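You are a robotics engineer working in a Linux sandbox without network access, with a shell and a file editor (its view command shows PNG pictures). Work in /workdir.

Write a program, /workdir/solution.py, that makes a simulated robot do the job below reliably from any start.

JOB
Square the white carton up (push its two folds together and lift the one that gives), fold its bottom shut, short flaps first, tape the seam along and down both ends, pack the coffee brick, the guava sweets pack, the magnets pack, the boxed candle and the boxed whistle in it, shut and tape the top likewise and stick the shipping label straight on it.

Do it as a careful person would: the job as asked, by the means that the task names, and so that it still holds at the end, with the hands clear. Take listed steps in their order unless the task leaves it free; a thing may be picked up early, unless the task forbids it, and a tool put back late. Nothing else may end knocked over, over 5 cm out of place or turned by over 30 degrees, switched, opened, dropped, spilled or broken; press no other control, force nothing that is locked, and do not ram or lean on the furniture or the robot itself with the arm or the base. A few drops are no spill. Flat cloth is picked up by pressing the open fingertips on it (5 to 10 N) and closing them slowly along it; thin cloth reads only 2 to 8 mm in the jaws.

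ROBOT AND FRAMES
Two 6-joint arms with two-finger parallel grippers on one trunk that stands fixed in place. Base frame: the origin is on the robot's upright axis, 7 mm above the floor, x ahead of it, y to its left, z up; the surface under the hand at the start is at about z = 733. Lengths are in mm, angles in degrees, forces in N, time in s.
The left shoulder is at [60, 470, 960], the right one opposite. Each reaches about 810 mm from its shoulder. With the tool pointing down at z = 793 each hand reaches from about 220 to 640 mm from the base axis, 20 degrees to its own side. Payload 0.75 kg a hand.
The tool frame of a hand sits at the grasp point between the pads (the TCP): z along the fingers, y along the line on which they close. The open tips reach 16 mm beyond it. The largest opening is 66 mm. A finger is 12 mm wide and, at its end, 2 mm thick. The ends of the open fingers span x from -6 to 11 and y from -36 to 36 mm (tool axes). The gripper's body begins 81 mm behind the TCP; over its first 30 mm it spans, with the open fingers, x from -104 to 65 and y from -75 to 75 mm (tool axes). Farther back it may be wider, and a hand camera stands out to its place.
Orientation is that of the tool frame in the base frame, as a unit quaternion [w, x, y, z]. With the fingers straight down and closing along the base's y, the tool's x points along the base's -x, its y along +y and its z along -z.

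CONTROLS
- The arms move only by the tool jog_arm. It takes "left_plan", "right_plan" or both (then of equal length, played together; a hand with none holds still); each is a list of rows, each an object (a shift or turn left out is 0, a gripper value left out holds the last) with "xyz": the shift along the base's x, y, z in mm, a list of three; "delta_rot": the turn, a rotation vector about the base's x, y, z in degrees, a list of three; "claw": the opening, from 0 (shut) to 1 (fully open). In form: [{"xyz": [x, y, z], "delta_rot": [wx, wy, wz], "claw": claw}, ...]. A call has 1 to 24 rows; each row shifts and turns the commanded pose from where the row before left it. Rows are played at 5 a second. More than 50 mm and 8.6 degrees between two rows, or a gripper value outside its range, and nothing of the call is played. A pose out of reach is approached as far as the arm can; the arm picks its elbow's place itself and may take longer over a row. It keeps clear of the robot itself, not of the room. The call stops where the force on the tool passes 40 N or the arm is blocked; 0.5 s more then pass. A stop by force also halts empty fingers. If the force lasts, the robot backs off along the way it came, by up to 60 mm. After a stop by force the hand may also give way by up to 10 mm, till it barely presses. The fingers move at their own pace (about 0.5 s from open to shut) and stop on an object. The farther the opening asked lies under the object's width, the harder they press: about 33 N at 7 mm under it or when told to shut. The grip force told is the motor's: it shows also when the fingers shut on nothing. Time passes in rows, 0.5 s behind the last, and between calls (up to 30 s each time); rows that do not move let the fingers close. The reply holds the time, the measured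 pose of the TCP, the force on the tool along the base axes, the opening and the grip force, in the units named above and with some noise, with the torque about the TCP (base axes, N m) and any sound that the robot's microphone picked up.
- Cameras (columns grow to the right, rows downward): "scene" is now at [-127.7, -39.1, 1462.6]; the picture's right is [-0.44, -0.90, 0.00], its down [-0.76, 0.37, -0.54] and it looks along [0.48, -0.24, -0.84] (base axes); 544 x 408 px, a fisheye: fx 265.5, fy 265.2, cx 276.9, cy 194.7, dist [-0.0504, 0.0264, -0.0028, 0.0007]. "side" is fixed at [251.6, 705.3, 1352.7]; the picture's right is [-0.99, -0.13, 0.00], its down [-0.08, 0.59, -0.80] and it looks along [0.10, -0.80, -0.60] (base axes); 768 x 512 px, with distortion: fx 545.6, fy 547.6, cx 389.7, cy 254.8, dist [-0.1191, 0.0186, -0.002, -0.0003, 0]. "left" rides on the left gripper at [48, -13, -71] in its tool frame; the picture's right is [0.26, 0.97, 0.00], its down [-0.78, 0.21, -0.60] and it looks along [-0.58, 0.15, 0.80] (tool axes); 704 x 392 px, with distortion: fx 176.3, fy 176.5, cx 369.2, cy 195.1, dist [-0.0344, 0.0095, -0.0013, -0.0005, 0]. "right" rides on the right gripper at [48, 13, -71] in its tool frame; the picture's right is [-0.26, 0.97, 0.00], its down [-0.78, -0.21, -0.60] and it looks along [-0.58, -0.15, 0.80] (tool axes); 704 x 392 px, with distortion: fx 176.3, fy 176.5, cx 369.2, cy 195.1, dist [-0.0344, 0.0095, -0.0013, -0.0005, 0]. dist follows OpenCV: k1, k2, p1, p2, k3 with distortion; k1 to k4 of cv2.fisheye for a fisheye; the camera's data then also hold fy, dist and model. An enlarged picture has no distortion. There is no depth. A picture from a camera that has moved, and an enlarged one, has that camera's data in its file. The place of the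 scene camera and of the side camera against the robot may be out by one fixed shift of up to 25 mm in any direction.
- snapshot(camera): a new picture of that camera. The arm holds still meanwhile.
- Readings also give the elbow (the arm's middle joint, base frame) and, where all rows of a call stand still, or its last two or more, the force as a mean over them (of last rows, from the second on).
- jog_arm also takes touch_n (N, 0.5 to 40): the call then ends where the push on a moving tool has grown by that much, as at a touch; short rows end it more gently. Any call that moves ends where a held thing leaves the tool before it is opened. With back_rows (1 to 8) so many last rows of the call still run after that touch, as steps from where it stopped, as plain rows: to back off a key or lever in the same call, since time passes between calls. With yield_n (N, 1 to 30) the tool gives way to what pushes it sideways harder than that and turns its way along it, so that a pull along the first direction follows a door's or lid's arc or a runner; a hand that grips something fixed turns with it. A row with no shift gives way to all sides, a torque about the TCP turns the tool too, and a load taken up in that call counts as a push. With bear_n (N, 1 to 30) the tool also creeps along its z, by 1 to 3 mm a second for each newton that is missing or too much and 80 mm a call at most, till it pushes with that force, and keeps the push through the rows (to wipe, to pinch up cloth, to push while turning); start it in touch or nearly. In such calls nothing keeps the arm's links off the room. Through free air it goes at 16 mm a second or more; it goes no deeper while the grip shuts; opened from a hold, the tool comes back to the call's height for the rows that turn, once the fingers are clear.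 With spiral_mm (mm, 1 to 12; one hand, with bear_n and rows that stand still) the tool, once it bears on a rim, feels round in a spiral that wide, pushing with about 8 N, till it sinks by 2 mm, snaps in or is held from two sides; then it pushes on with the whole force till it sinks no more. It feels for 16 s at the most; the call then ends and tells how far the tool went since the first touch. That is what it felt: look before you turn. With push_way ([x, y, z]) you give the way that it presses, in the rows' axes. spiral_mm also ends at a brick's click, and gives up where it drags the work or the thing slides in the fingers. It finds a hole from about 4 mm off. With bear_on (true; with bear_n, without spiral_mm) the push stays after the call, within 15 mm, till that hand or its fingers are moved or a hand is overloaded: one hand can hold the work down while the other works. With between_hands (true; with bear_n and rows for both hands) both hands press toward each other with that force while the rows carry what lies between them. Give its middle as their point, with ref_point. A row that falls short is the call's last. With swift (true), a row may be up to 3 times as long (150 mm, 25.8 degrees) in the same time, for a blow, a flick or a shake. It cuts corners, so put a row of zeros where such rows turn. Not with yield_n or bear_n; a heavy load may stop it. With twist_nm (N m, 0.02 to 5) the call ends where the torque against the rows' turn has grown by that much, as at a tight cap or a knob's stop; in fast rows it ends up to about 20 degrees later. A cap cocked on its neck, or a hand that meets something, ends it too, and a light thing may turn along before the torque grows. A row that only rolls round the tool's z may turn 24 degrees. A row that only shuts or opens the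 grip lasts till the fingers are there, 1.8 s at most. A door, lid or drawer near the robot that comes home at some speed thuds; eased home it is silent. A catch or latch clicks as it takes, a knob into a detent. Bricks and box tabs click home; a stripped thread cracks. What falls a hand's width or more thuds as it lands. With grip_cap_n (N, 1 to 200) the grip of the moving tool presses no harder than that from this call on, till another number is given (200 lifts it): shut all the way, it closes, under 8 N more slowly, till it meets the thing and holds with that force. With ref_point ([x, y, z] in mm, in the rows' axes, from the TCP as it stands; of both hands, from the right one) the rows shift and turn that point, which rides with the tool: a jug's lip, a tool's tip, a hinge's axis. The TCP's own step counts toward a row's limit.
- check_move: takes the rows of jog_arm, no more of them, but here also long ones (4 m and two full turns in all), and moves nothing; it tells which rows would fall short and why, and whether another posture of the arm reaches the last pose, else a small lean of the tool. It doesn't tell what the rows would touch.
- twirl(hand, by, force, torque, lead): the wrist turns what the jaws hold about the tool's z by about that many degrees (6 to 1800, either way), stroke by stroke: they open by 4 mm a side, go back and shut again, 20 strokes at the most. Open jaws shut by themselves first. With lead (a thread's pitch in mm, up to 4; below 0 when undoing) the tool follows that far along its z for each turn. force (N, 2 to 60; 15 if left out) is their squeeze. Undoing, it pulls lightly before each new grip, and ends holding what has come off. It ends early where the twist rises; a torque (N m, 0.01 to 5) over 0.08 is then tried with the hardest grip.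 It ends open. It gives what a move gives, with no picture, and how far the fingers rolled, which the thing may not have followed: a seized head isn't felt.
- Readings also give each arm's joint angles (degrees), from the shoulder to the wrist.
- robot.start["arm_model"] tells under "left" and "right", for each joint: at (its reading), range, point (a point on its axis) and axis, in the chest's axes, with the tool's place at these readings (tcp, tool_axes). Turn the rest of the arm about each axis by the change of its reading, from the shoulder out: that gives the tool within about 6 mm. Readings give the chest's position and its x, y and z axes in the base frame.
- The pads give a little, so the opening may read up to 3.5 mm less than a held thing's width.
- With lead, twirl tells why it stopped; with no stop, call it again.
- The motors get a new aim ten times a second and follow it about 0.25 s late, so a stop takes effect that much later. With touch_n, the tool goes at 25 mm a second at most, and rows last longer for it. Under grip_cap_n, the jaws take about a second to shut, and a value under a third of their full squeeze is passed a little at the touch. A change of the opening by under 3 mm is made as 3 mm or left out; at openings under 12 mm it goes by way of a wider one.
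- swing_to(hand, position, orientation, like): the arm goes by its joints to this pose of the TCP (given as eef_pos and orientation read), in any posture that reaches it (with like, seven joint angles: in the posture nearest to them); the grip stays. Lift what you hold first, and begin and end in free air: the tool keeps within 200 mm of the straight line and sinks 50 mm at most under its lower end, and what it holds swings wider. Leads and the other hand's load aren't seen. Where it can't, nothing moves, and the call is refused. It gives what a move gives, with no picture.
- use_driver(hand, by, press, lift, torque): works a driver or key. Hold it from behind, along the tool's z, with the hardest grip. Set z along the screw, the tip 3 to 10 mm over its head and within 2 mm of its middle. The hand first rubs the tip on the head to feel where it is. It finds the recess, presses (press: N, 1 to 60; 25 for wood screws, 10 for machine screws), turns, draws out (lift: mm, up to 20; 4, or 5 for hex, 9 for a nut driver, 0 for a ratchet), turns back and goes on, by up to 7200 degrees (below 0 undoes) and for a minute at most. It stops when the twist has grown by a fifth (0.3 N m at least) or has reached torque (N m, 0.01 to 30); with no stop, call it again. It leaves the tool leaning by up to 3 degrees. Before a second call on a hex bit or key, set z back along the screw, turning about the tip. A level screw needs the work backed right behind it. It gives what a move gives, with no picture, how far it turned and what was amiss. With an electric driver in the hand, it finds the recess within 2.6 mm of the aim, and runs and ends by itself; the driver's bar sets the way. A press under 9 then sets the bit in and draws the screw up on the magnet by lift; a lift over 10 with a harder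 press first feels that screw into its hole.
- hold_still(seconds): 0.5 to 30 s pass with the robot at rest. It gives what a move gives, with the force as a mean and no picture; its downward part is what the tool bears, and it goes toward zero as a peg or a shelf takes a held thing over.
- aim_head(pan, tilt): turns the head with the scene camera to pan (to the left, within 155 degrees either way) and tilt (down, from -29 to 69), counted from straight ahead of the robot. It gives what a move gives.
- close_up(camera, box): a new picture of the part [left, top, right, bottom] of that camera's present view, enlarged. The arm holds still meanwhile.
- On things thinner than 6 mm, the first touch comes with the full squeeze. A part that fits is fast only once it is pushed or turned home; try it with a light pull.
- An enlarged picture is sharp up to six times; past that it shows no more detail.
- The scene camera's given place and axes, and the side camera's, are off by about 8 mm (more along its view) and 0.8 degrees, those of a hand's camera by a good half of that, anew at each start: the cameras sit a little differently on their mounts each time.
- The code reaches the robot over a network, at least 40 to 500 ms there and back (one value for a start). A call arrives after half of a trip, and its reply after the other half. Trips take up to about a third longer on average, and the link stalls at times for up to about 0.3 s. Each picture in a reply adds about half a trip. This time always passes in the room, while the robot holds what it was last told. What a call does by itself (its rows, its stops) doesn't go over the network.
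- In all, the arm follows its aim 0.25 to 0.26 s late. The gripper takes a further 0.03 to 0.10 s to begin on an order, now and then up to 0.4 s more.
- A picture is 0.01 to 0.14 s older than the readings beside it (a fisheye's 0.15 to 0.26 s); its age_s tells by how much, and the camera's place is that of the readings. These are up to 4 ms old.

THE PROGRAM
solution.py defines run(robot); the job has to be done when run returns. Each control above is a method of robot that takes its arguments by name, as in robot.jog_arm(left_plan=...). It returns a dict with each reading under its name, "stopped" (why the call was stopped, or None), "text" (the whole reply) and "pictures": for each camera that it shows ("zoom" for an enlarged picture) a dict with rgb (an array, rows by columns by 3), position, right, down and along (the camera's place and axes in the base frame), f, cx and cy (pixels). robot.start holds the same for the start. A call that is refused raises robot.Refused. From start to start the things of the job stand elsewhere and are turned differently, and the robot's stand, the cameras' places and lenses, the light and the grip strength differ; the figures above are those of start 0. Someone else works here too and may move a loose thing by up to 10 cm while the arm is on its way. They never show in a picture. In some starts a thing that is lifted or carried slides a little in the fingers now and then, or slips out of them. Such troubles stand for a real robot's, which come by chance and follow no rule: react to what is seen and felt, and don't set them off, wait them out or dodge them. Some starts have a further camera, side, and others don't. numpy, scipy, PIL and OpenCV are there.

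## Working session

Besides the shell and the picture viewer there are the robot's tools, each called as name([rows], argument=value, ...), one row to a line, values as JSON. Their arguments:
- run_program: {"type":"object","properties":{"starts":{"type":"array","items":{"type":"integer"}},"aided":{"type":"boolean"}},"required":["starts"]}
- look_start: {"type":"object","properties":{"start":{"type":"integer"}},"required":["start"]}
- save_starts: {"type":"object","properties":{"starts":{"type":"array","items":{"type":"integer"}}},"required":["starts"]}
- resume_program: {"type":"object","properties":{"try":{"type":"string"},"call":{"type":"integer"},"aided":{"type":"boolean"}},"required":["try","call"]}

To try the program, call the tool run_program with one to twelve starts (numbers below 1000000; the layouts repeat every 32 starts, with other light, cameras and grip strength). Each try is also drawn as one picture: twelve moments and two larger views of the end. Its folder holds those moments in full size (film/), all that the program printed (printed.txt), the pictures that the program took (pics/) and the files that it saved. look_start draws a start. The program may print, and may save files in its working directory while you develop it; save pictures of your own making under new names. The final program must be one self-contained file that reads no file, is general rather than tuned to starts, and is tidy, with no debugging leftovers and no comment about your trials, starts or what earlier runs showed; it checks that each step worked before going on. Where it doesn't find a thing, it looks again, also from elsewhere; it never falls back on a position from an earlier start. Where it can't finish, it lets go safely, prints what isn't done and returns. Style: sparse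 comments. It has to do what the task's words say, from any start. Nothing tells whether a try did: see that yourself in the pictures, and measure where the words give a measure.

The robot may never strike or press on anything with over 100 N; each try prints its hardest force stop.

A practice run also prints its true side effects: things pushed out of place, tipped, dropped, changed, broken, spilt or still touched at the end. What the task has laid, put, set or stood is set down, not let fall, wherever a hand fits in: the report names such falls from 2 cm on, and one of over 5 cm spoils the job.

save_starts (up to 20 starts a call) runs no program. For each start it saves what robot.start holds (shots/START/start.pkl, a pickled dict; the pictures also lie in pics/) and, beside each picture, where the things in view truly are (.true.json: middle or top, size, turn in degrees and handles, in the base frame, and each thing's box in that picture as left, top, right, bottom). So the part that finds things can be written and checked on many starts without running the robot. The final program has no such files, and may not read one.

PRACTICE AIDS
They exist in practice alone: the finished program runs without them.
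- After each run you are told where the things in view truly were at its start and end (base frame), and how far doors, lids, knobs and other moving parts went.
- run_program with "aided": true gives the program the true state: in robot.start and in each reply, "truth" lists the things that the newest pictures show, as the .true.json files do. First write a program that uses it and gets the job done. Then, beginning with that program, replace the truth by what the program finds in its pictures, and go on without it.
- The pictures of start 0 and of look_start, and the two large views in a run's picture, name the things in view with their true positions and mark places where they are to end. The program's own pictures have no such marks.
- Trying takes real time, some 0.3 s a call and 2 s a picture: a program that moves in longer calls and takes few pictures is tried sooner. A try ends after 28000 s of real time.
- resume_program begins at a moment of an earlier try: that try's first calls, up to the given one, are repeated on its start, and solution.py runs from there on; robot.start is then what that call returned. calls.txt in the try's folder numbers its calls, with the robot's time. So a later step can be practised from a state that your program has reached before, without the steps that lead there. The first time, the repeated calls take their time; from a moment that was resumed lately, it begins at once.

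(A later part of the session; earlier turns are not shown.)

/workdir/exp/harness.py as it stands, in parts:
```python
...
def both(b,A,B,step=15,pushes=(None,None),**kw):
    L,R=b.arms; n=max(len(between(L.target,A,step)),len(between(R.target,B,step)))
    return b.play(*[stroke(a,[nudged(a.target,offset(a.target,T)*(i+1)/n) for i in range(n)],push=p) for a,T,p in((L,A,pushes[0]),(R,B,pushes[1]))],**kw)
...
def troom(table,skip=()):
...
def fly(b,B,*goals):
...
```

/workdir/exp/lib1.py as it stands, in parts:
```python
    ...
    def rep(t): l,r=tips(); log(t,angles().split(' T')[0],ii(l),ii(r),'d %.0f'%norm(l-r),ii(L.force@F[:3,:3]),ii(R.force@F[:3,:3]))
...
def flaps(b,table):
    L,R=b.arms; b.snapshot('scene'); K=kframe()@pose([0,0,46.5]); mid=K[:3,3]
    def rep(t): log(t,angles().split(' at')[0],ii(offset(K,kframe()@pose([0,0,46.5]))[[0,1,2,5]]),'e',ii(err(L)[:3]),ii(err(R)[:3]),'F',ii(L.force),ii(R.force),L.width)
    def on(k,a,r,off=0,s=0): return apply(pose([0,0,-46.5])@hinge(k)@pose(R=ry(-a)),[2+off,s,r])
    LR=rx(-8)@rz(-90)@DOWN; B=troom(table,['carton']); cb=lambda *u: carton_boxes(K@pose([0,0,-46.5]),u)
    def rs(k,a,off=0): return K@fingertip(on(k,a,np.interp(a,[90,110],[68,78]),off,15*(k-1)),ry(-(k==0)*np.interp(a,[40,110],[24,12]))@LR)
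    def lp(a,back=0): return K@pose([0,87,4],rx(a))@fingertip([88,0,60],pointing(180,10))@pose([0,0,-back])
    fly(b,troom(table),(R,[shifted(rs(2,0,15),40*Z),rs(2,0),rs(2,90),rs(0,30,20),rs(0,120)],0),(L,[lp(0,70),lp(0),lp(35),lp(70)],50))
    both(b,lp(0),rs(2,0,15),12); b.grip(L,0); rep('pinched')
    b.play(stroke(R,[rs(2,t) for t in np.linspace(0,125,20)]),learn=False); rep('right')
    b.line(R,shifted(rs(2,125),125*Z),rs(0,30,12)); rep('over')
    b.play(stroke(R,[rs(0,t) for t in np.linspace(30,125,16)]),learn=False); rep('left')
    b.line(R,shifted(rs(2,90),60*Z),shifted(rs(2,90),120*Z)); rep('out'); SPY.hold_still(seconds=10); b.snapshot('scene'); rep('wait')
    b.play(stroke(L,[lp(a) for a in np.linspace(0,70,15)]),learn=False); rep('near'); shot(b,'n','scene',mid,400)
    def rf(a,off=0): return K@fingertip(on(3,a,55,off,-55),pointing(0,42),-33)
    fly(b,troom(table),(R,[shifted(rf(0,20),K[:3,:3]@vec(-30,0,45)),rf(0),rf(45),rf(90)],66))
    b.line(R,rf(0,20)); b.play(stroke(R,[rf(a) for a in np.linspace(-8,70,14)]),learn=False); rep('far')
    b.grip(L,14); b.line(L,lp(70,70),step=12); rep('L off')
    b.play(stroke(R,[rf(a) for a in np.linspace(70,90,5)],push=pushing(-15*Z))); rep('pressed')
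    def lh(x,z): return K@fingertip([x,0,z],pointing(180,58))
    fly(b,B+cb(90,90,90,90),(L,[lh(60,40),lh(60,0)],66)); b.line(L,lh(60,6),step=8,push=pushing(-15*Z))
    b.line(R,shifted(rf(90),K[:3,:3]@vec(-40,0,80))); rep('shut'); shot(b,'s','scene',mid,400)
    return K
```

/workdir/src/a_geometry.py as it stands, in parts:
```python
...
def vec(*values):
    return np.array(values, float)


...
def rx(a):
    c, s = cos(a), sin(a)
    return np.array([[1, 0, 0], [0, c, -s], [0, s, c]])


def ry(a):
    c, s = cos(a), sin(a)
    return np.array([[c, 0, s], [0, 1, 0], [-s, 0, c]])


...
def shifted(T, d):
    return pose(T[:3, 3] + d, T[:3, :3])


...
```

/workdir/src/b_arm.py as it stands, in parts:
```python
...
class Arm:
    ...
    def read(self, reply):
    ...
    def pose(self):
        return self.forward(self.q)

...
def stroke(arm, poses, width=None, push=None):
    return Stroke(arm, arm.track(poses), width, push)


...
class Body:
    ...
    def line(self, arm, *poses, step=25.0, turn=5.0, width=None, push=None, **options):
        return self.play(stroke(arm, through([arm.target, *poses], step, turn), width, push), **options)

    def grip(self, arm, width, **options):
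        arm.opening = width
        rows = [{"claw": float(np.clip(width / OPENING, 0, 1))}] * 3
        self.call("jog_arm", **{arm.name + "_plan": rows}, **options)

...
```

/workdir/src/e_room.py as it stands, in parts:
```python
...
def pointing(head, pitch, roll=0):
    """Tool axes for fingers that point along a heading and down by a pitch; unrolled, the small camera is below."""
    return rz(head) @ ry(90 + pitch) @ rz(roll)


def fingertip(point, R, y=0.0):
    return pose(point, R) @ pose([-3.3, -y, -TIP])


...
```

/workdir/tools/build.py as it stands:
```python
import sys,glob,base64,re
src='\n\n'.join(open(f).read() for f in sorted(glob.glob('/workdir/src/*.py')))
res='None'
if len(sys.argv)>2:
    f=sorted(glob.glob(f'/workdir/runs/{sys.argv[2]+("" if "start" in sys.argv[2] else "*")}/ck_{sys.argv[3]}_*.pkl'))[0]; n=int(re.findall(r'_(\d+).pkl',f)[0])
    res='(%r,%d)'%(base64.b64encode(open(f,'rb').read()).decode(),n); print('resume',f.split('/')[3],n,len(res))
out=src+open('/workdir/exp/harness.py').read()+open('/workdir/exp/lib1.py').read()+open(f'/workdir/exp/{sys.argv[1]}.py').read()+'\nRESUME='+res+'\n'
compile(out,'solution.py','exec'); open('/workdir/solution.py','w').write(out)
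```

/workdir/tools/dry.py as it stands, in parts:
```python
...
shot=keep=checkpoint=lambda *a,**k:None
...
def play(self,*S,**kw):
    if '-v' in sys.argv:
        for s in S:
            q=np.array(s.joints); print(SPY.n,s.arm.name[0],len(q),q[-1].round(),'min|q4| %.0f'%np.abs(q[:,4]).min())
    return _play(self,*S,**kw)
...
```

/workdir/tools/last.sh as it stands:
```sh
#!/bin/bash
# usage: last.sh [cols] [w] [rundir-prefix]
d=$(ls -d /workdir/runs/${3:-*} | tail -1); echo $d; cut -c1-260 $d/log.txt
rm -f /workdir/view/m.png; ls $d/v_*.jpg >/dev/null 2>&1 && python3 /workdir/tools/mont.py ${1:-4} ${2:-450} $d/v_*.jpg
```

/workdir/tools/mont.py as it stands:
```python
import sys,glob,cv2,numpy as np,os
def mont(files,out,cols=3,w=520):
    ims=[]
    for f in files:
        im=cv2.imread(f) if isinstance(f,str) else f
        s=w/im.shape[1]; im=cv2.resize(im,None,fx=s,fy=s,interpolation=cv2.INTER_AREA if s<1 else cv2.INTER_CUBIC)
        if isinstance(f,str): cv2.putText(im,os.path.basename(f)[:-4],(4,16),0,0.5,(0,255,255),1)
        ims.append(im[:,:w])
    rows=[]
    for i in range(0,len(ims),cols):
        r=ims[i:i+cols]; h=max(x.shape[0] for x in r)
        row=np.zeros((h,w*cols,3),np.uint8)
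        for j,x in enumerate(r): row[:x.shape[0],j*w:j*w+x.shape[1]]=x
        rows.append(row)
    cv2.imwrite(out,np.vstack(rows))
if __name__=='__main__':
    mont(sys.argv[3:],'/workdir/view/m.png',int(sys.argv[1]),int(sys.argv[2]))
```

```bash
cd /workdir && tools/last.sh 2 600
```

```text
/workdir/runs/058_start22
94 t218 pinched W85 B[44 0 -2 0] T[0 0 1? 0?] (4 1 0 -1) e (1 0 1) (-1 2 3) F (-2 4 2) (5 2 3) 2.50
95 t224 right W87 B[44 127 0 -1] T[0? 0 1? 2] (2 8 0 1) e (0 -1 1) (2 6 6) F (-2 4 2) (3 5 14) 2.50
96 t227 over W88 B[44 92 0 -1] T[0 0? 0 2?] (0 5 0 -1) e (0 -1 1) (-1 0 -1) F (-1 3 1) (-7 -8 -3) 2.30
97 t231 left W88 B[115 67 0 -2] T[0 0? 0? 1] (0 3 0 -1) e (0 -1 1) (6 -1 11) F (-1 5 2) (-5 -8 8) 2.30
98 t234 out W88 B[87 67 0 -1] T[0 0? 0 1?] (0 4 0 -2) e (0 -1 1) (1 -1 -2) F (-2 2 1) (-7 -8 -6) 2.30
100 t245 wait W88 B[87 67 0 -1] T[0 0? 0? 1?] (0 4 0 -2) e (0 -1 1) (1 -1 -2) F (-2 2 1) (-7 -8 -6) 2.30
101 t250 near W88 B[88 68 12 -1] T[0 0? 0? 1?] (32 6 -2 -7) e (0 -4 42) (1 -1 -2) F (-8 8 24) (-7 -5 -4) 24.40
105 t261 far W88 B[88 71 14 0] T[0? 0 0? 1?] (24 1 -1 -9) e (-4 -6 42) (5 2 4) F (-9 8 23) (16 4 6) 24.40
107 t265 L off W88 B[88 72 16 0] T[0? 0 0? 1?] (9 46 12 -14) e (1 -7 38) (-3 9 12) F (8 -16 16) (2 4 10) 26.20
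108 t267 pressed W88 B[88 73 17 0] T[0? 0 0? 1?] (2 55 -2 -15) e (-1 -7 38) (-4 8 4) F (10 -17 15) (0 2 27) 23.50
109 t271 TEXT ['stopped in row 12 (left hand): the held thing left the tool; the commanded pose is now the measured one']
109 t271 
 line 1021, in main|K=flaps(b,table)|
 line 1016, in flaps|fly(b,B+cb(90,90,90,90),(L,[lh(60,40),lh(60,0)],66)); b.line(L,lh(60,6),step=8,push=pushing(-15*Z))|
 line 916, in fly|if np.abs(a.q-q).max()>6: raise Failed(f'POSTURE OFF {a.name} {a.q} {q}')|<run_path>.Failed: POSTURE OFF left [ 27.    6.4 137.4 -50.9 -51.7  84.7] [ 52.8  26.3  75.   11.8  48.4 -22.3
109 t271 END real 86
```

View /workdir/view/m.png

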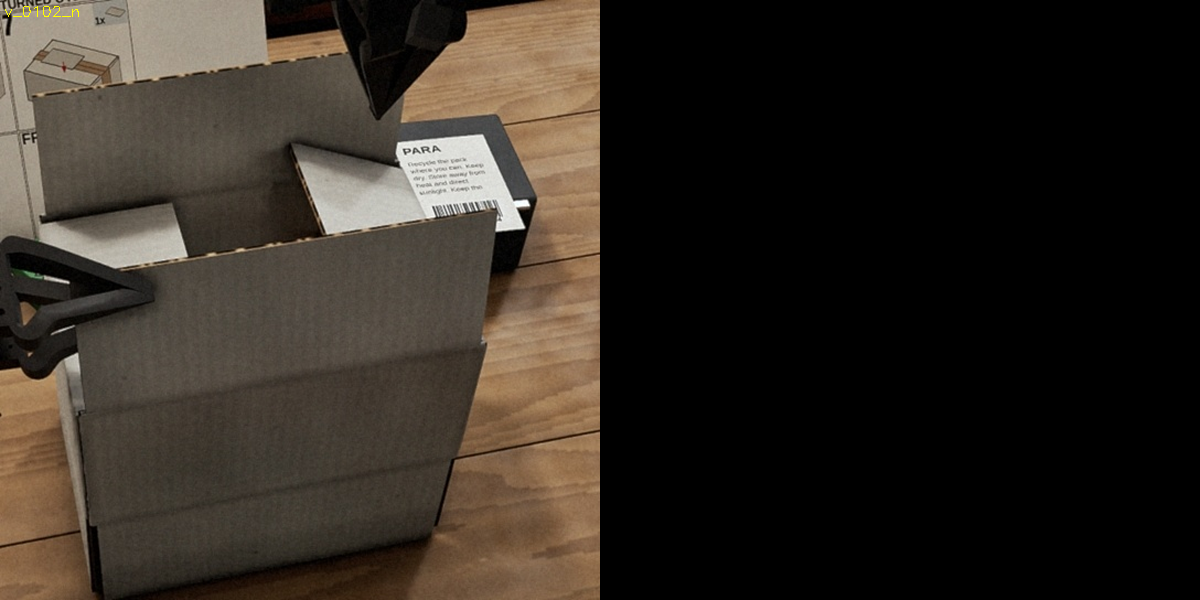

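```bash
cd /workdir
python3 - <<'EOF'
s=open('/workdir/exp/lib1.py').read()
i=s.index("    def rs(k,a,off=0)"); j=s.index("    def rf(a,off=0)")
s=s[:i]+'''    def rs(a,off=0): return K@fingertip(on(2,a,np.interp(a,[90,110],[68,76]),off,25),ry(-10)@LR,-33)
    def rl(a,off=0): return K@fingertip(on(0,a,np.interp(a,[40,90],[70,60]),off,-38),ry(-30)@LR,33)
    def lp(a,back=0): return K@pose([0,87,4],rx(a))@fingertip([88,0,60],pointing(180,10))@pose([0,0,-back])
    fly(b,troom(table),(R,[shifted(rs(0,15),40*Z),rs(0),rs(90),rl(30,20),rl(95)],66),(L,[lp(0,70),lp(0),lp(35),lp(70)],50))
    both(b,lp(0),rs(0,15),12); b.grip(L,0); rep('pinched')
    b.play(stroke(R,[rs(t) for t in np.linspace(0,125,20)]),learn=False); rep('right')
    b.line(R,shifted(rs(125),125*Z),rl(30,14)); rep('over')
    b.play(stroke(R,[rl(t) for t in np.linspace(30,102,14)]),learn=False); rep('left')
    b.play(stroke(L,[lp(a) for a in np.linspace(0,36,8)]),learn=False); rep('near'); shot(b,'n','scene',mid,400)
    b.line(R,shifted(rl(95),K[:3,:3]@vec(-20,-5,60)),shifted(rl(95),K[:3,:3]@vec(-70,-10,135))); rep('out')
    b.play(stroke(L,[lp(a) for a in np.linspace(36,70,8)]),learn=False); rep('near')
'''+s[j:]
s=s.replace("b.grip(L,14); b.line(L,lp(70,70),step=12)","b.grip(L,16); b.line(L,lp(70,70),step=12)")
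open('/workdir/exp/lib1.py','w').write(s)
EOF
python3 tools/build.py e25 056_start22 up && python3 tools/dry.py | tail -8
```

```text
resume 056_start22 86 27443
dry ok
 24
 calls
```

resume_program(try="056_start22", call=86, aided=true)

```text
start 22: the program ran to its end; ended at 263 s after 24 calls; force stops 1, the hardest at 40 N; side effects: order carton back bottom is still touched; order carton right bottom is still touched; picture: runs/059_start22/film.png
truly, at the start (base frame, mm): white carton middle [428.0, -30.0, 738.0], turned -93.0 degrees; coffee brick middle [273.0, 204.0, 754.0], turned -102.0 degrees; white carton inside top [383.0, -27.0, 824.0], turned -93.0 degrees; guava sweets pack middle [392.0, 288.0, 751.0], turned 140.0 degrees; magnets pack middle [436.0, 171.0, 748.0], turned 114.0 degrees; boxed candle middle [539.0, 291.0, 755.0], turned -97.0 degrees; boxed whistle middle [613.0, 75.0, 753.0], turned -148.0 degrees; shipping label middle [666.0, -241.0, 811.0], turned -82.0 degrees; white carton back wall middle [420.0, -199.0, 747.0], turned to 178.0 degrees (shut 90.0, open 0.0); white carton back bottom flap middle [326.0, -195.0, 747.0], turned to 0.0 degrees (shut 90.0, open 0.0); white carton back top flap middle [514.0, -204.0, 747.0], turned to 0.0 degrees (shut 90.0, open 0.0); white carton front bottom flap middle [334.0, -25.0, 738.0], turned to 0.0 degrees (shut 90.0, open 0.0); white carton left wall middle [430.0, 6.0, 744.0], turned to 2.0 degrees (shut 90.0, open 0.0); white carton left bottom flap middle [340.0, 10.0, 744.0], turned to 0.0 degrees (shut 90.0, open 0.0); white carton front top flap middle [522.0, -34.0, 738.0], turned to 0.0 degrees (shut 90.0, open 0.0); white carton left top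 flap middle [519.0, 1.0, 744.0], turned to 0.0 degrees (shut 90.0, open 0.0)
truly, at the end (base frame, mm): white carton middle [247.0, -84.0, 879.0], turned -93.0 degrees; coffee brick middle [273.0, 204.0, 754.0], turned -102.0 degrees; white carton inside top [334.0, -91.0, 923.0], turned -93.0 degrees; guava sweets pack middle [392.0, 288.0, 751.0], turned 140.0 degrees; magnets pack middle [436.0, 171.0, 748.0], turned 114.0 degrees; boxed candle middle [539.0, 291.0, 755.0], turned -97.0 degrees; boxed whistle middle [623.0, 80.0, 753.0], turned -139.0 degrees; shipping label middle [666.0, -241.0, 811.0], turned -82.0 degrees; white carton back wall middle [420.0, -89.0, 877.0], turned to 88.7 degrees (shut 90.0, open 0.0); white carton back bottom flap middle [421.0, -94.0, 971.0], turned to 0.5 degrees (shut 90.0, open 0.0); white carton right bottom flap middle [328.0, -172.0, 900.0], turned to 118.6 degrees (shut 90.0, open 0.0); white carton right wall middle [327.0, -208.0, 873.0], turned to 91.3 degrees (shut 90.0, open 0.0); white carton left bottom flap middle [339.0, -11.0, 933.0], turned to 84.0 degrees (shut 90.0, open 0.0); white carton back top flap middle [416.0, -85.0, 784.0], turned to 4.6 degrees (shut 90.0, open 0.0); white carton left wall middle [340.0, 35.0, 884.0], turned to 91.3 degrees (shut 90.0, open 0.0); white carton right top flap middle [326.0, -204.0, 783.0], turned to 0.0 degrees (shut 90.0, open 0.0)
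truly, parts that move: white carton back wall turns from 90 (shut) to 0 (open) degrees: 178 at the start, 88.1 to 178 on the way, 88.7 at the end; white carton back bottom flap turns from 90 (shut) to 0 (open) degrees: 0 at the start, -0.8 to 9.4 on the way, 0.5 at the end; white carton back top flap turns from 90 (shut) to 0 (open) degrees: 0 at the start, -2.4 to 4.8 on the way, 4.6 at the end; white carton front bottom flap turns from 90 (shut) to 0 (open) degrees: 0 at the start, -2.5 to 68.3 on the way, 35.2 at the end; white carton left wall turns from 90 (shut) to 0 (open) degrees: 2 at the start, 2 to 91.9 on the way, 91.3 at the end; white carton left bottom flap turns from 90 (shut) to 0 (open) degrees: 0 at the start, 0 to 91.5 on the way, 84 at the end; white carton front top flap turns from 90 (shut) to 0 (open) degrees: 0 at the start, 0 to 1 on the way, 0.6 at the end; white carton left top flap turns from 90 (shut) to 0 (open) degrees: 0 at the start, 0 to 0.1 on the way, 0.1 at the end
<run_path>.Failed: POSTURE OFF left [ 44.3  23.9  75.7   8.5  48.1 -23.8] [ 52.8  26.3  75.   11.8  48.4 -22.3]
```

```bash
cd /workdir && tools/last.sh 2 600
```

```text
/workdir/runs/059_start22
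94 t218 pinched W85 B[44 0 -2 0] T[0 0 1? 0?] (5 1 0 -1) e (1 0 0) (-1 2 2) F (-1 3 2) (7 4 2) 2.50
95 t223 right W87 B[44 129 0 -1] T[0? 0 1? 1] (2 6 0 1) e (0 -1 0) (-1 3 4) F (-2 3 2) (2 3 6) 2.50
96 t226 over W88 B[44 104 0 -1] T[0 0? 1? 1] (1 4 0 -1) e (0 -1 0) (0 -1 0) F (-2 3 2) (1 1 2) 2.30
97 t230 left W88 B[91 100 0 -1] T[0 0? 1? 2] (2 5 0 -1) e (1 0 0) (4 2 12) F (-1 2 2) (2 0 11) 2.30
98 t233 near W88 B[92 100 32 -1] T[0 0? 1? 2] (2 5 0 -1) e (0 0 3) (4 2 12) F (-5 3 2) (3 0 10) 2.80
100 t236 out W88 B[88 82 32 -1] T[0 0? 1 2?] (2 3 0 -1) e (0 -1 3) (0 1 -3) F (-3 3 2) (-1 -1 -4) 2.80
101 t238 near W88 B[89 88 67 -1] T[0 0? 1 2?] (-1 2 0 -2) e (1 0 2) (0 1 -3) F (-3 3 4) (-2 0 -4) 2.50
104 t247 far W91 B[88 89 68 9] T[0 0 1? -2] (-27 -8 0 -14) e (-6 -4 1) (7 0 10) F (-5 2 1) (15 3 6) 2.80
106 t251 L off W91 B[87 89 56 1] T[0 0? 1? 1] (-54 34 12 -32) e (-2 -2 4) (1 2 7) F (2 -4 -1) (4 2 1) 16.10
107 t253 pressed W91 B[86 122 52 1] T[0? 0 1? 1] (-54 40 0 -37) e (-2 -1 4) (-3 -1 -12) F (2 -4 -1) (5 1 13) 16.10
110 t263 TEXT ['stopped in row 10 (left hand): the force on the tool passed its limit at 40 N (the readings are from after the stop); the commanded pose is now the measured one']
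110 t263 
 line 1023, in main|K=flaps(b,table)|
 line 1018, in flaps|fly(b,B+cb(90,90,90,90),(L,[lh(60,40),lh(60,0)],66)); b.line(L,lh(60,6),step=8,push=pushing(-15*Z))|
 line 916, in fly|if np.abs(a.q-q).max()>6: raise Failed(f'POSTURE OFF {a.name} {a.q} {q}')|<run_path>.Failed: POSTURE OFF left [ 44.3  23.9  75.7   8.5  48.1 -23.8] [ 52.8  26.3  75.   11.8  48.4 -22.3
110 t263 END real 72
```

View /workdir/view/m.png

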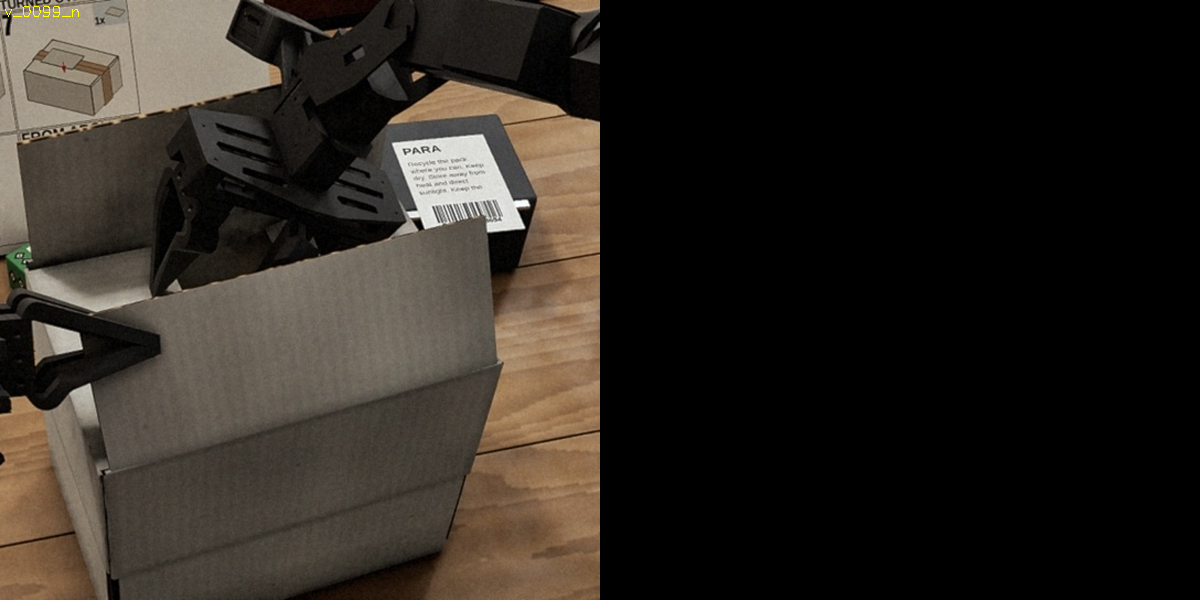

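```bash
cd /workdir && ls && wc -l src/*.py exp/harness.py exp/lib1.py && cat exp/lib1.py
```

```text
exp
pics
runs
shots
solution.py
src
start0
tools
view
  122 src/a_geometry.py
  255 src/b_arm.py
   68 src/c_camera.py
  148 src/d_calib.py
  188 src/e_room.py
  128 exp/harness.py
  103 exp/lib1.py
 1012 total
def cpose(s): return pose(s[:3],rz(s[3])@rx(s[4]))
def cstate(C):
    h=heading(C[:3,0]); M=rz(-h)@C[:3,:3]; return np.r_[C[:3,3],h,(round(atan2(M[2,1],M[1,1])/90)*90)%360]
def carry(b,table,s0,s1,al=(30,30),roll=1,high=215,f=8,y0=20,chunk=23):
    L,R=b.arms
    s0=np.r_[s0,al[0]]; s1=np.r_[s1,al[1]]; a0=s0.copy(); a1=s1.copy(); a0[2]=a1[2]=table+high
    S=[s0]; m=a1.copy(); m[4:]=a0[4:]
    for A,B,k in((s0,a0,1),(a0,a1,1),(a1,s1+[0,0,15,0,0,0],1),(s1+[0,0,15,0,0,0],s1,.25)):
        n=int(max(norm((B-A)[:3])/16,norm((B-A)[3:])/5)/k)+1; S+=list(np.linspace(A,B,n+1)[1:])
    def h(a,s,off=0): return cpose(s)@fingertip([a.side*(126+off),y0,0],axes([-a.side*cos(s[5]),0,sin(s[5])],roll*a.side*Y))
    fly(b,troom(table),*[(a,[shifted(h(a,s0,30),20*Z)]+[h(a,s) for s in S],66) for a in b.arms])
    both(b,h(L,s0,20),h(R,s0,20)); both(b,h(L,s0),h(R,s0),5,learn=False); report(b,'touch')
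    def go(S): b.play(*[stroke(a,[h(a,s) for s in S],push=[pushing(-f*a.side*cpose(s)[:3,0]) for s in S]) for a in b.arms])
    go([s0]*2); report(b,'squeeze')
    ks=list(range(0,len(S),chunk)) if np.isscalar(chunk) else chunk
    for k,k1 in zip(ks,ks[1:]+[99]):
        go(S[k:k1]); C=tframe(); d=offset(cpose(S[k:k1][-1]),C)
        if k1-k==1: shot(b,'c','scene',S[k][:3],500)
        log(k,angles()[:4],d.round(),*[apply(inv(C)@a.pose,[3.3,0,16]).round() for a in b.arms],*[(a.force@C[:3,:3]).round() for a in b.arms])
        if SPY.fresh and norm(d)>50: raise Failed('lost')
    both(b,h(L,s1),h(R,s1),5,learn=False);both(b,h(L,s1,30),h(R,s1,30),8); report(b,'free'); b.snapshot('scene')
def choose(arm,options,boxes,width,cap=15):
    """options: list of (key,poses)"""
    best=None
    for i,(key,P) in enumerate(options):
        q=entry(arm,P)
        if q is None: continue
        Q=arm.track([P[0]]+through(P),q); g=min(gaps(*arm_spheres(arm,q,width),boxes).min() for q in Q[::2]+Q[-1:])
        s=min(g,cap)-.02*i-.3*max(0,25-np.abs(np.array(Q)[:,4]).min())
        if best is None or s>best[0]: best=(s,key,g)
    if best is None: raise Failed(f'{arm.name} no option')
    log('choose',arm.name,best[1],best[2]); return best[1]
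def square(b,table):
    L,R=b.arms
    c=SPY.T['white carton']; F=pose([*c['centre'][:2],table],rz(c['yaw']+90)); mid=apply(F,[0,0,80])
    lp=lambda y,z,t=26: tipat(F,1,[0,y,z],t,x=-1.5)
    def rp(y,z): return F@fingertip([0,y,z],rx(22)@DOWN,-33)
    tips=lambda: (apply(inv(F)@L.pose,[-1.5,0,16]),apply(inv(F)@R.pose,[3.3,-33,16]))
    def rep(t): l,r=tips(); log(t,angles().split(' T')[0],ii(l),ii(r),'d %.0f'%norm(l-r),ii(L.force@F[:3,:3]),ii(R.force@F[:3,:3]))
    def first(a): return rp(-120-174*cos(a),3.5+174*sin(a))
    def arc(a,out=0): return rp(-124-out-174*cos(a)+np.interp(a,[2,70,90],[22,7,0]),max(4,174*sin(a)-18))
    fly(b,troom(table),(L,[lp(132,60),lp(130,0)],0),(R,[rp(-312,60),first(2),first(70),arc(30),arc(60),arc(95)],66))
    both(b,lp(132,16),rp(-303,14),10)
    both(b,lp(132,-1),rp(-303,-4),4,learn=False)
    l,r=tips(); F[2,3]+=r[2]-.7; zl=l[2]-r[2]+.7; table=F[2,3]
    b.line(R,rp(-303,8.5),step=3); b.settle(R,within=1,tries=3); rep('up')
    F=F@pose([0,tips()[1][1]+294,0])
    def force(a,f,k): return F[:3,:3]@vec(0,cos(a*k),-sin(a*k))*f
    def go(path,a0,a1,n,f,k=.415,pin=True):
        A=np.linspace(a0,a1,n); S=[stroke(R,[path(t) for t in A],push=[pushing(force(t,f,k),(3,-33,16)) for t in A])]
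        if pin: S.append(stroke(L,[lp(120,zl,np.interp(t,[45,75],[26,35])) for t in A],push=[pushing(force(t,f,k)*[-1,-1,0]-4*Z) for t in A]))
        b.play(*S); rep('a%d f%d'%(a1,f))
    b.line(L,lp(116,zl),step=4,push=pushing(force(0,-5,0)-3*Z)); rep('pushed')
    go(first,1.6,1.6,2,17); go(first,1.6,14,6,17); go(first,14,35,6,10)
    if SPY.fresh and float(angles()[1:3])<20: raise Failed('flat')
    go(first,35,72,8,6)
    b.play(stroke(R,[shifted(first(t),-o*F[:3,1]) for t,o in zip(np.linspace(70,15,10),np.linspace(0,20,10))]),learn=False); rep('down')
    b.line(R,arc(14,45),arc(12,25),step=8); b.line(R,arc(12),step=5,learn=False); rep('straddle')
    go(arc,12,45,10,3,1); go(arc,45,68,7,4,1); go(arc,68,84,6,10,1)
    if SPY.fresh and float(angles()[1:3])<60: raise Failed('flat')
    b.line(L,lp(140,30,35),lp(185,110,35)); go(arc,84,97,7,10,1,0); go(arc,97,92,4,10,1,0); shot(b,'s','scene',mid,500)
    if SPY.fresh and float(angles()[1:3])<80: raise Failed('flat')
    rep=lambda t:report(b,t)
    C=tframe() if SPY.fresh else F@pose([0,0,89],rz(90)@rx(90))
    def fl(a,off,h1,pitch,roll,dz):
        p=apply(C@hinge(0,-1)@pose(R=ry(-a)),[2+off,0,72])+dz*Z
        return fingertip(p,pointing(heading(C[:3,2])-(h1+(95-a)/95*(80-h1)/2),pitch,roll))
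    P=lambda par:[fl(0,40,*par),fl(0,0,*par),fl(30,0,*par),fl(60,0,*par),fl(100,0,*par)]
    B=troom(table,['carton'])+[x for i,x in enumerate(carton_boxes(C)) if i!=2]
    par=choose(L,[(p,P(p)) for p in itertools.product((50,40,60),(3,10),(-30,-60,-90,30,60,90),(0,20,35))],B,0)
    fly(b,troom(table,['carton'])+carton_boxes(C),(L,P(par),0)); a0=0
    b.line(L,fl(0,10,*par))
    for a in (70,85,100):
        b.play(stroke(L,[fl(t,0,*par) for t in np.linspace(a0,a,(a-a0)//4)]),learn=False); a0=a; rep('fold %d'%a)
    shot(b,'f','scene',mid,500)
    b.play(stroke(L,[fl(t,8,*par) for t in np.linspace(a,0,14)]+[fl(0,25,*par),fl(0,40,*par)]),learn=False); rep('back')
    b.line(R,shifted(arc(92),F[:3,:3]@vec(0,-10,15)),shifted(arc(92),F[:3,:3]@vec(0,-40,60)),step=10); b.snapshot('scene'); rep('released')
    return table,C
def flaps(b,table):
    L,R=b.arms; b.snapshot('scene'); K=kframe()@pose([0,0,46.5]); mid=K[:3,3]
    def rep(t): log(t,angles().split(' at')[0],ii(offset(K,kframe()@pose([0,0,46.5]))[[0,1,2,5]]),'e',ii(err(L)[:3]),ii(err(R)[:3]),'F',ii(L.force),ii(R.force),L.width)
    def on(k,a,r,off=0,s=0): return apply(pose([0,0,-46.5])@hinge(k)@pose(R=ry(-a)),[2+off,s,r])
    LR=rx(-8)@rz(-90)@DOWN; B=troom(table,['carton']); cb=lambda *u: carton_boxes(K@pose([0,0,-46.5]),u)
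    def rs(a,off=0): return K@fingertip(on(2,a,np.interp(a,[90,110],[68,76]),off,25),ry(-10)@LR,-33)
    def rl(a,off=0): return K@fingertip(on(0,a,np.interp(a,[40,90],[70,60]),off,-38),ry(-30)@LR,33)
    def lp(a,back=0): return K@pose([0,87,4],rx(a))@fingertip([88,0,60],pointing(180,10))@pose([0,0,-back])
    fly(b,troom(table),(R,[shifted(rs(0,15),40*Z),rs(0),rs(90),rl(30,20),rl(95)],66),(L,[lp(0,70),lp(0),lp(35),lp(70)],50))
    both(b,lp(0),rs(0,15),12); b.grip(L,0); rep('pinched')
    b.play(stroke(R,[rs(t) for t in np.linspace(0,125,20)]),learn=False); rep('right')
    b.line(R,shifted(rs(125),125*Z),rl(30,14)); rep('over')
    b.play(stroke(R,[rl(t) for t in np.linspace(30,102,14)]),learn=False); rep('left')
    b.play(stroke(L,[lp(a) for a in np.linspace(0,36,8)]),learn=False); rep('near'); shot(b,'n','scene',mid,400)
    b.line(R,shifted(rl(95),K[:3,:3]@vec(-20,-5,60)),shifted(rl(95),K[:3,:3]@vec(-70,-10,135))); rep('out')
    b.play(stroke(L,[lp(a) for a in np.linspace(36,70,8)]),learn=False); rep('near')
    def rf(a,off=0): return K@fingertip(on(3,a,55,off,-55),pointing(0,42),-33)
    fly(b,troom(table),(R,[shifted(rf(0,20),K[:3,:3]@vec(-30,0,45)),rf(0),rf(45),rf(90)],66))
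    b.line(R,rf(0,20)); b.play(stroke(R,[rf(a) for a in np.linspace(-8,70,14)]),learn=False); rep('far')
    b.grip(L,16); b.line(L,lp(70,70),step=12); rep('L off')
    b.play(stroke(R,[rf(a) for a in np.linspace(70,90,5)],push=pushing(-15*Z))); rep('pressed')
    def lh(x,z): return K@fingertip([x,0,z],pointing(180,58))
    fly(b,B+cb(90,90,90,90),(L,[lh(60,40),lh(60,0)],66)); b.line(L,lh(60,6),step=8,push=pushing(-15*Z))
    b.line(R,shifted(rf(90),K[:3,:3]@vec(-40,0,80))); rep('shut'); shot(b,'s','scene',mid,400)
    return K
```

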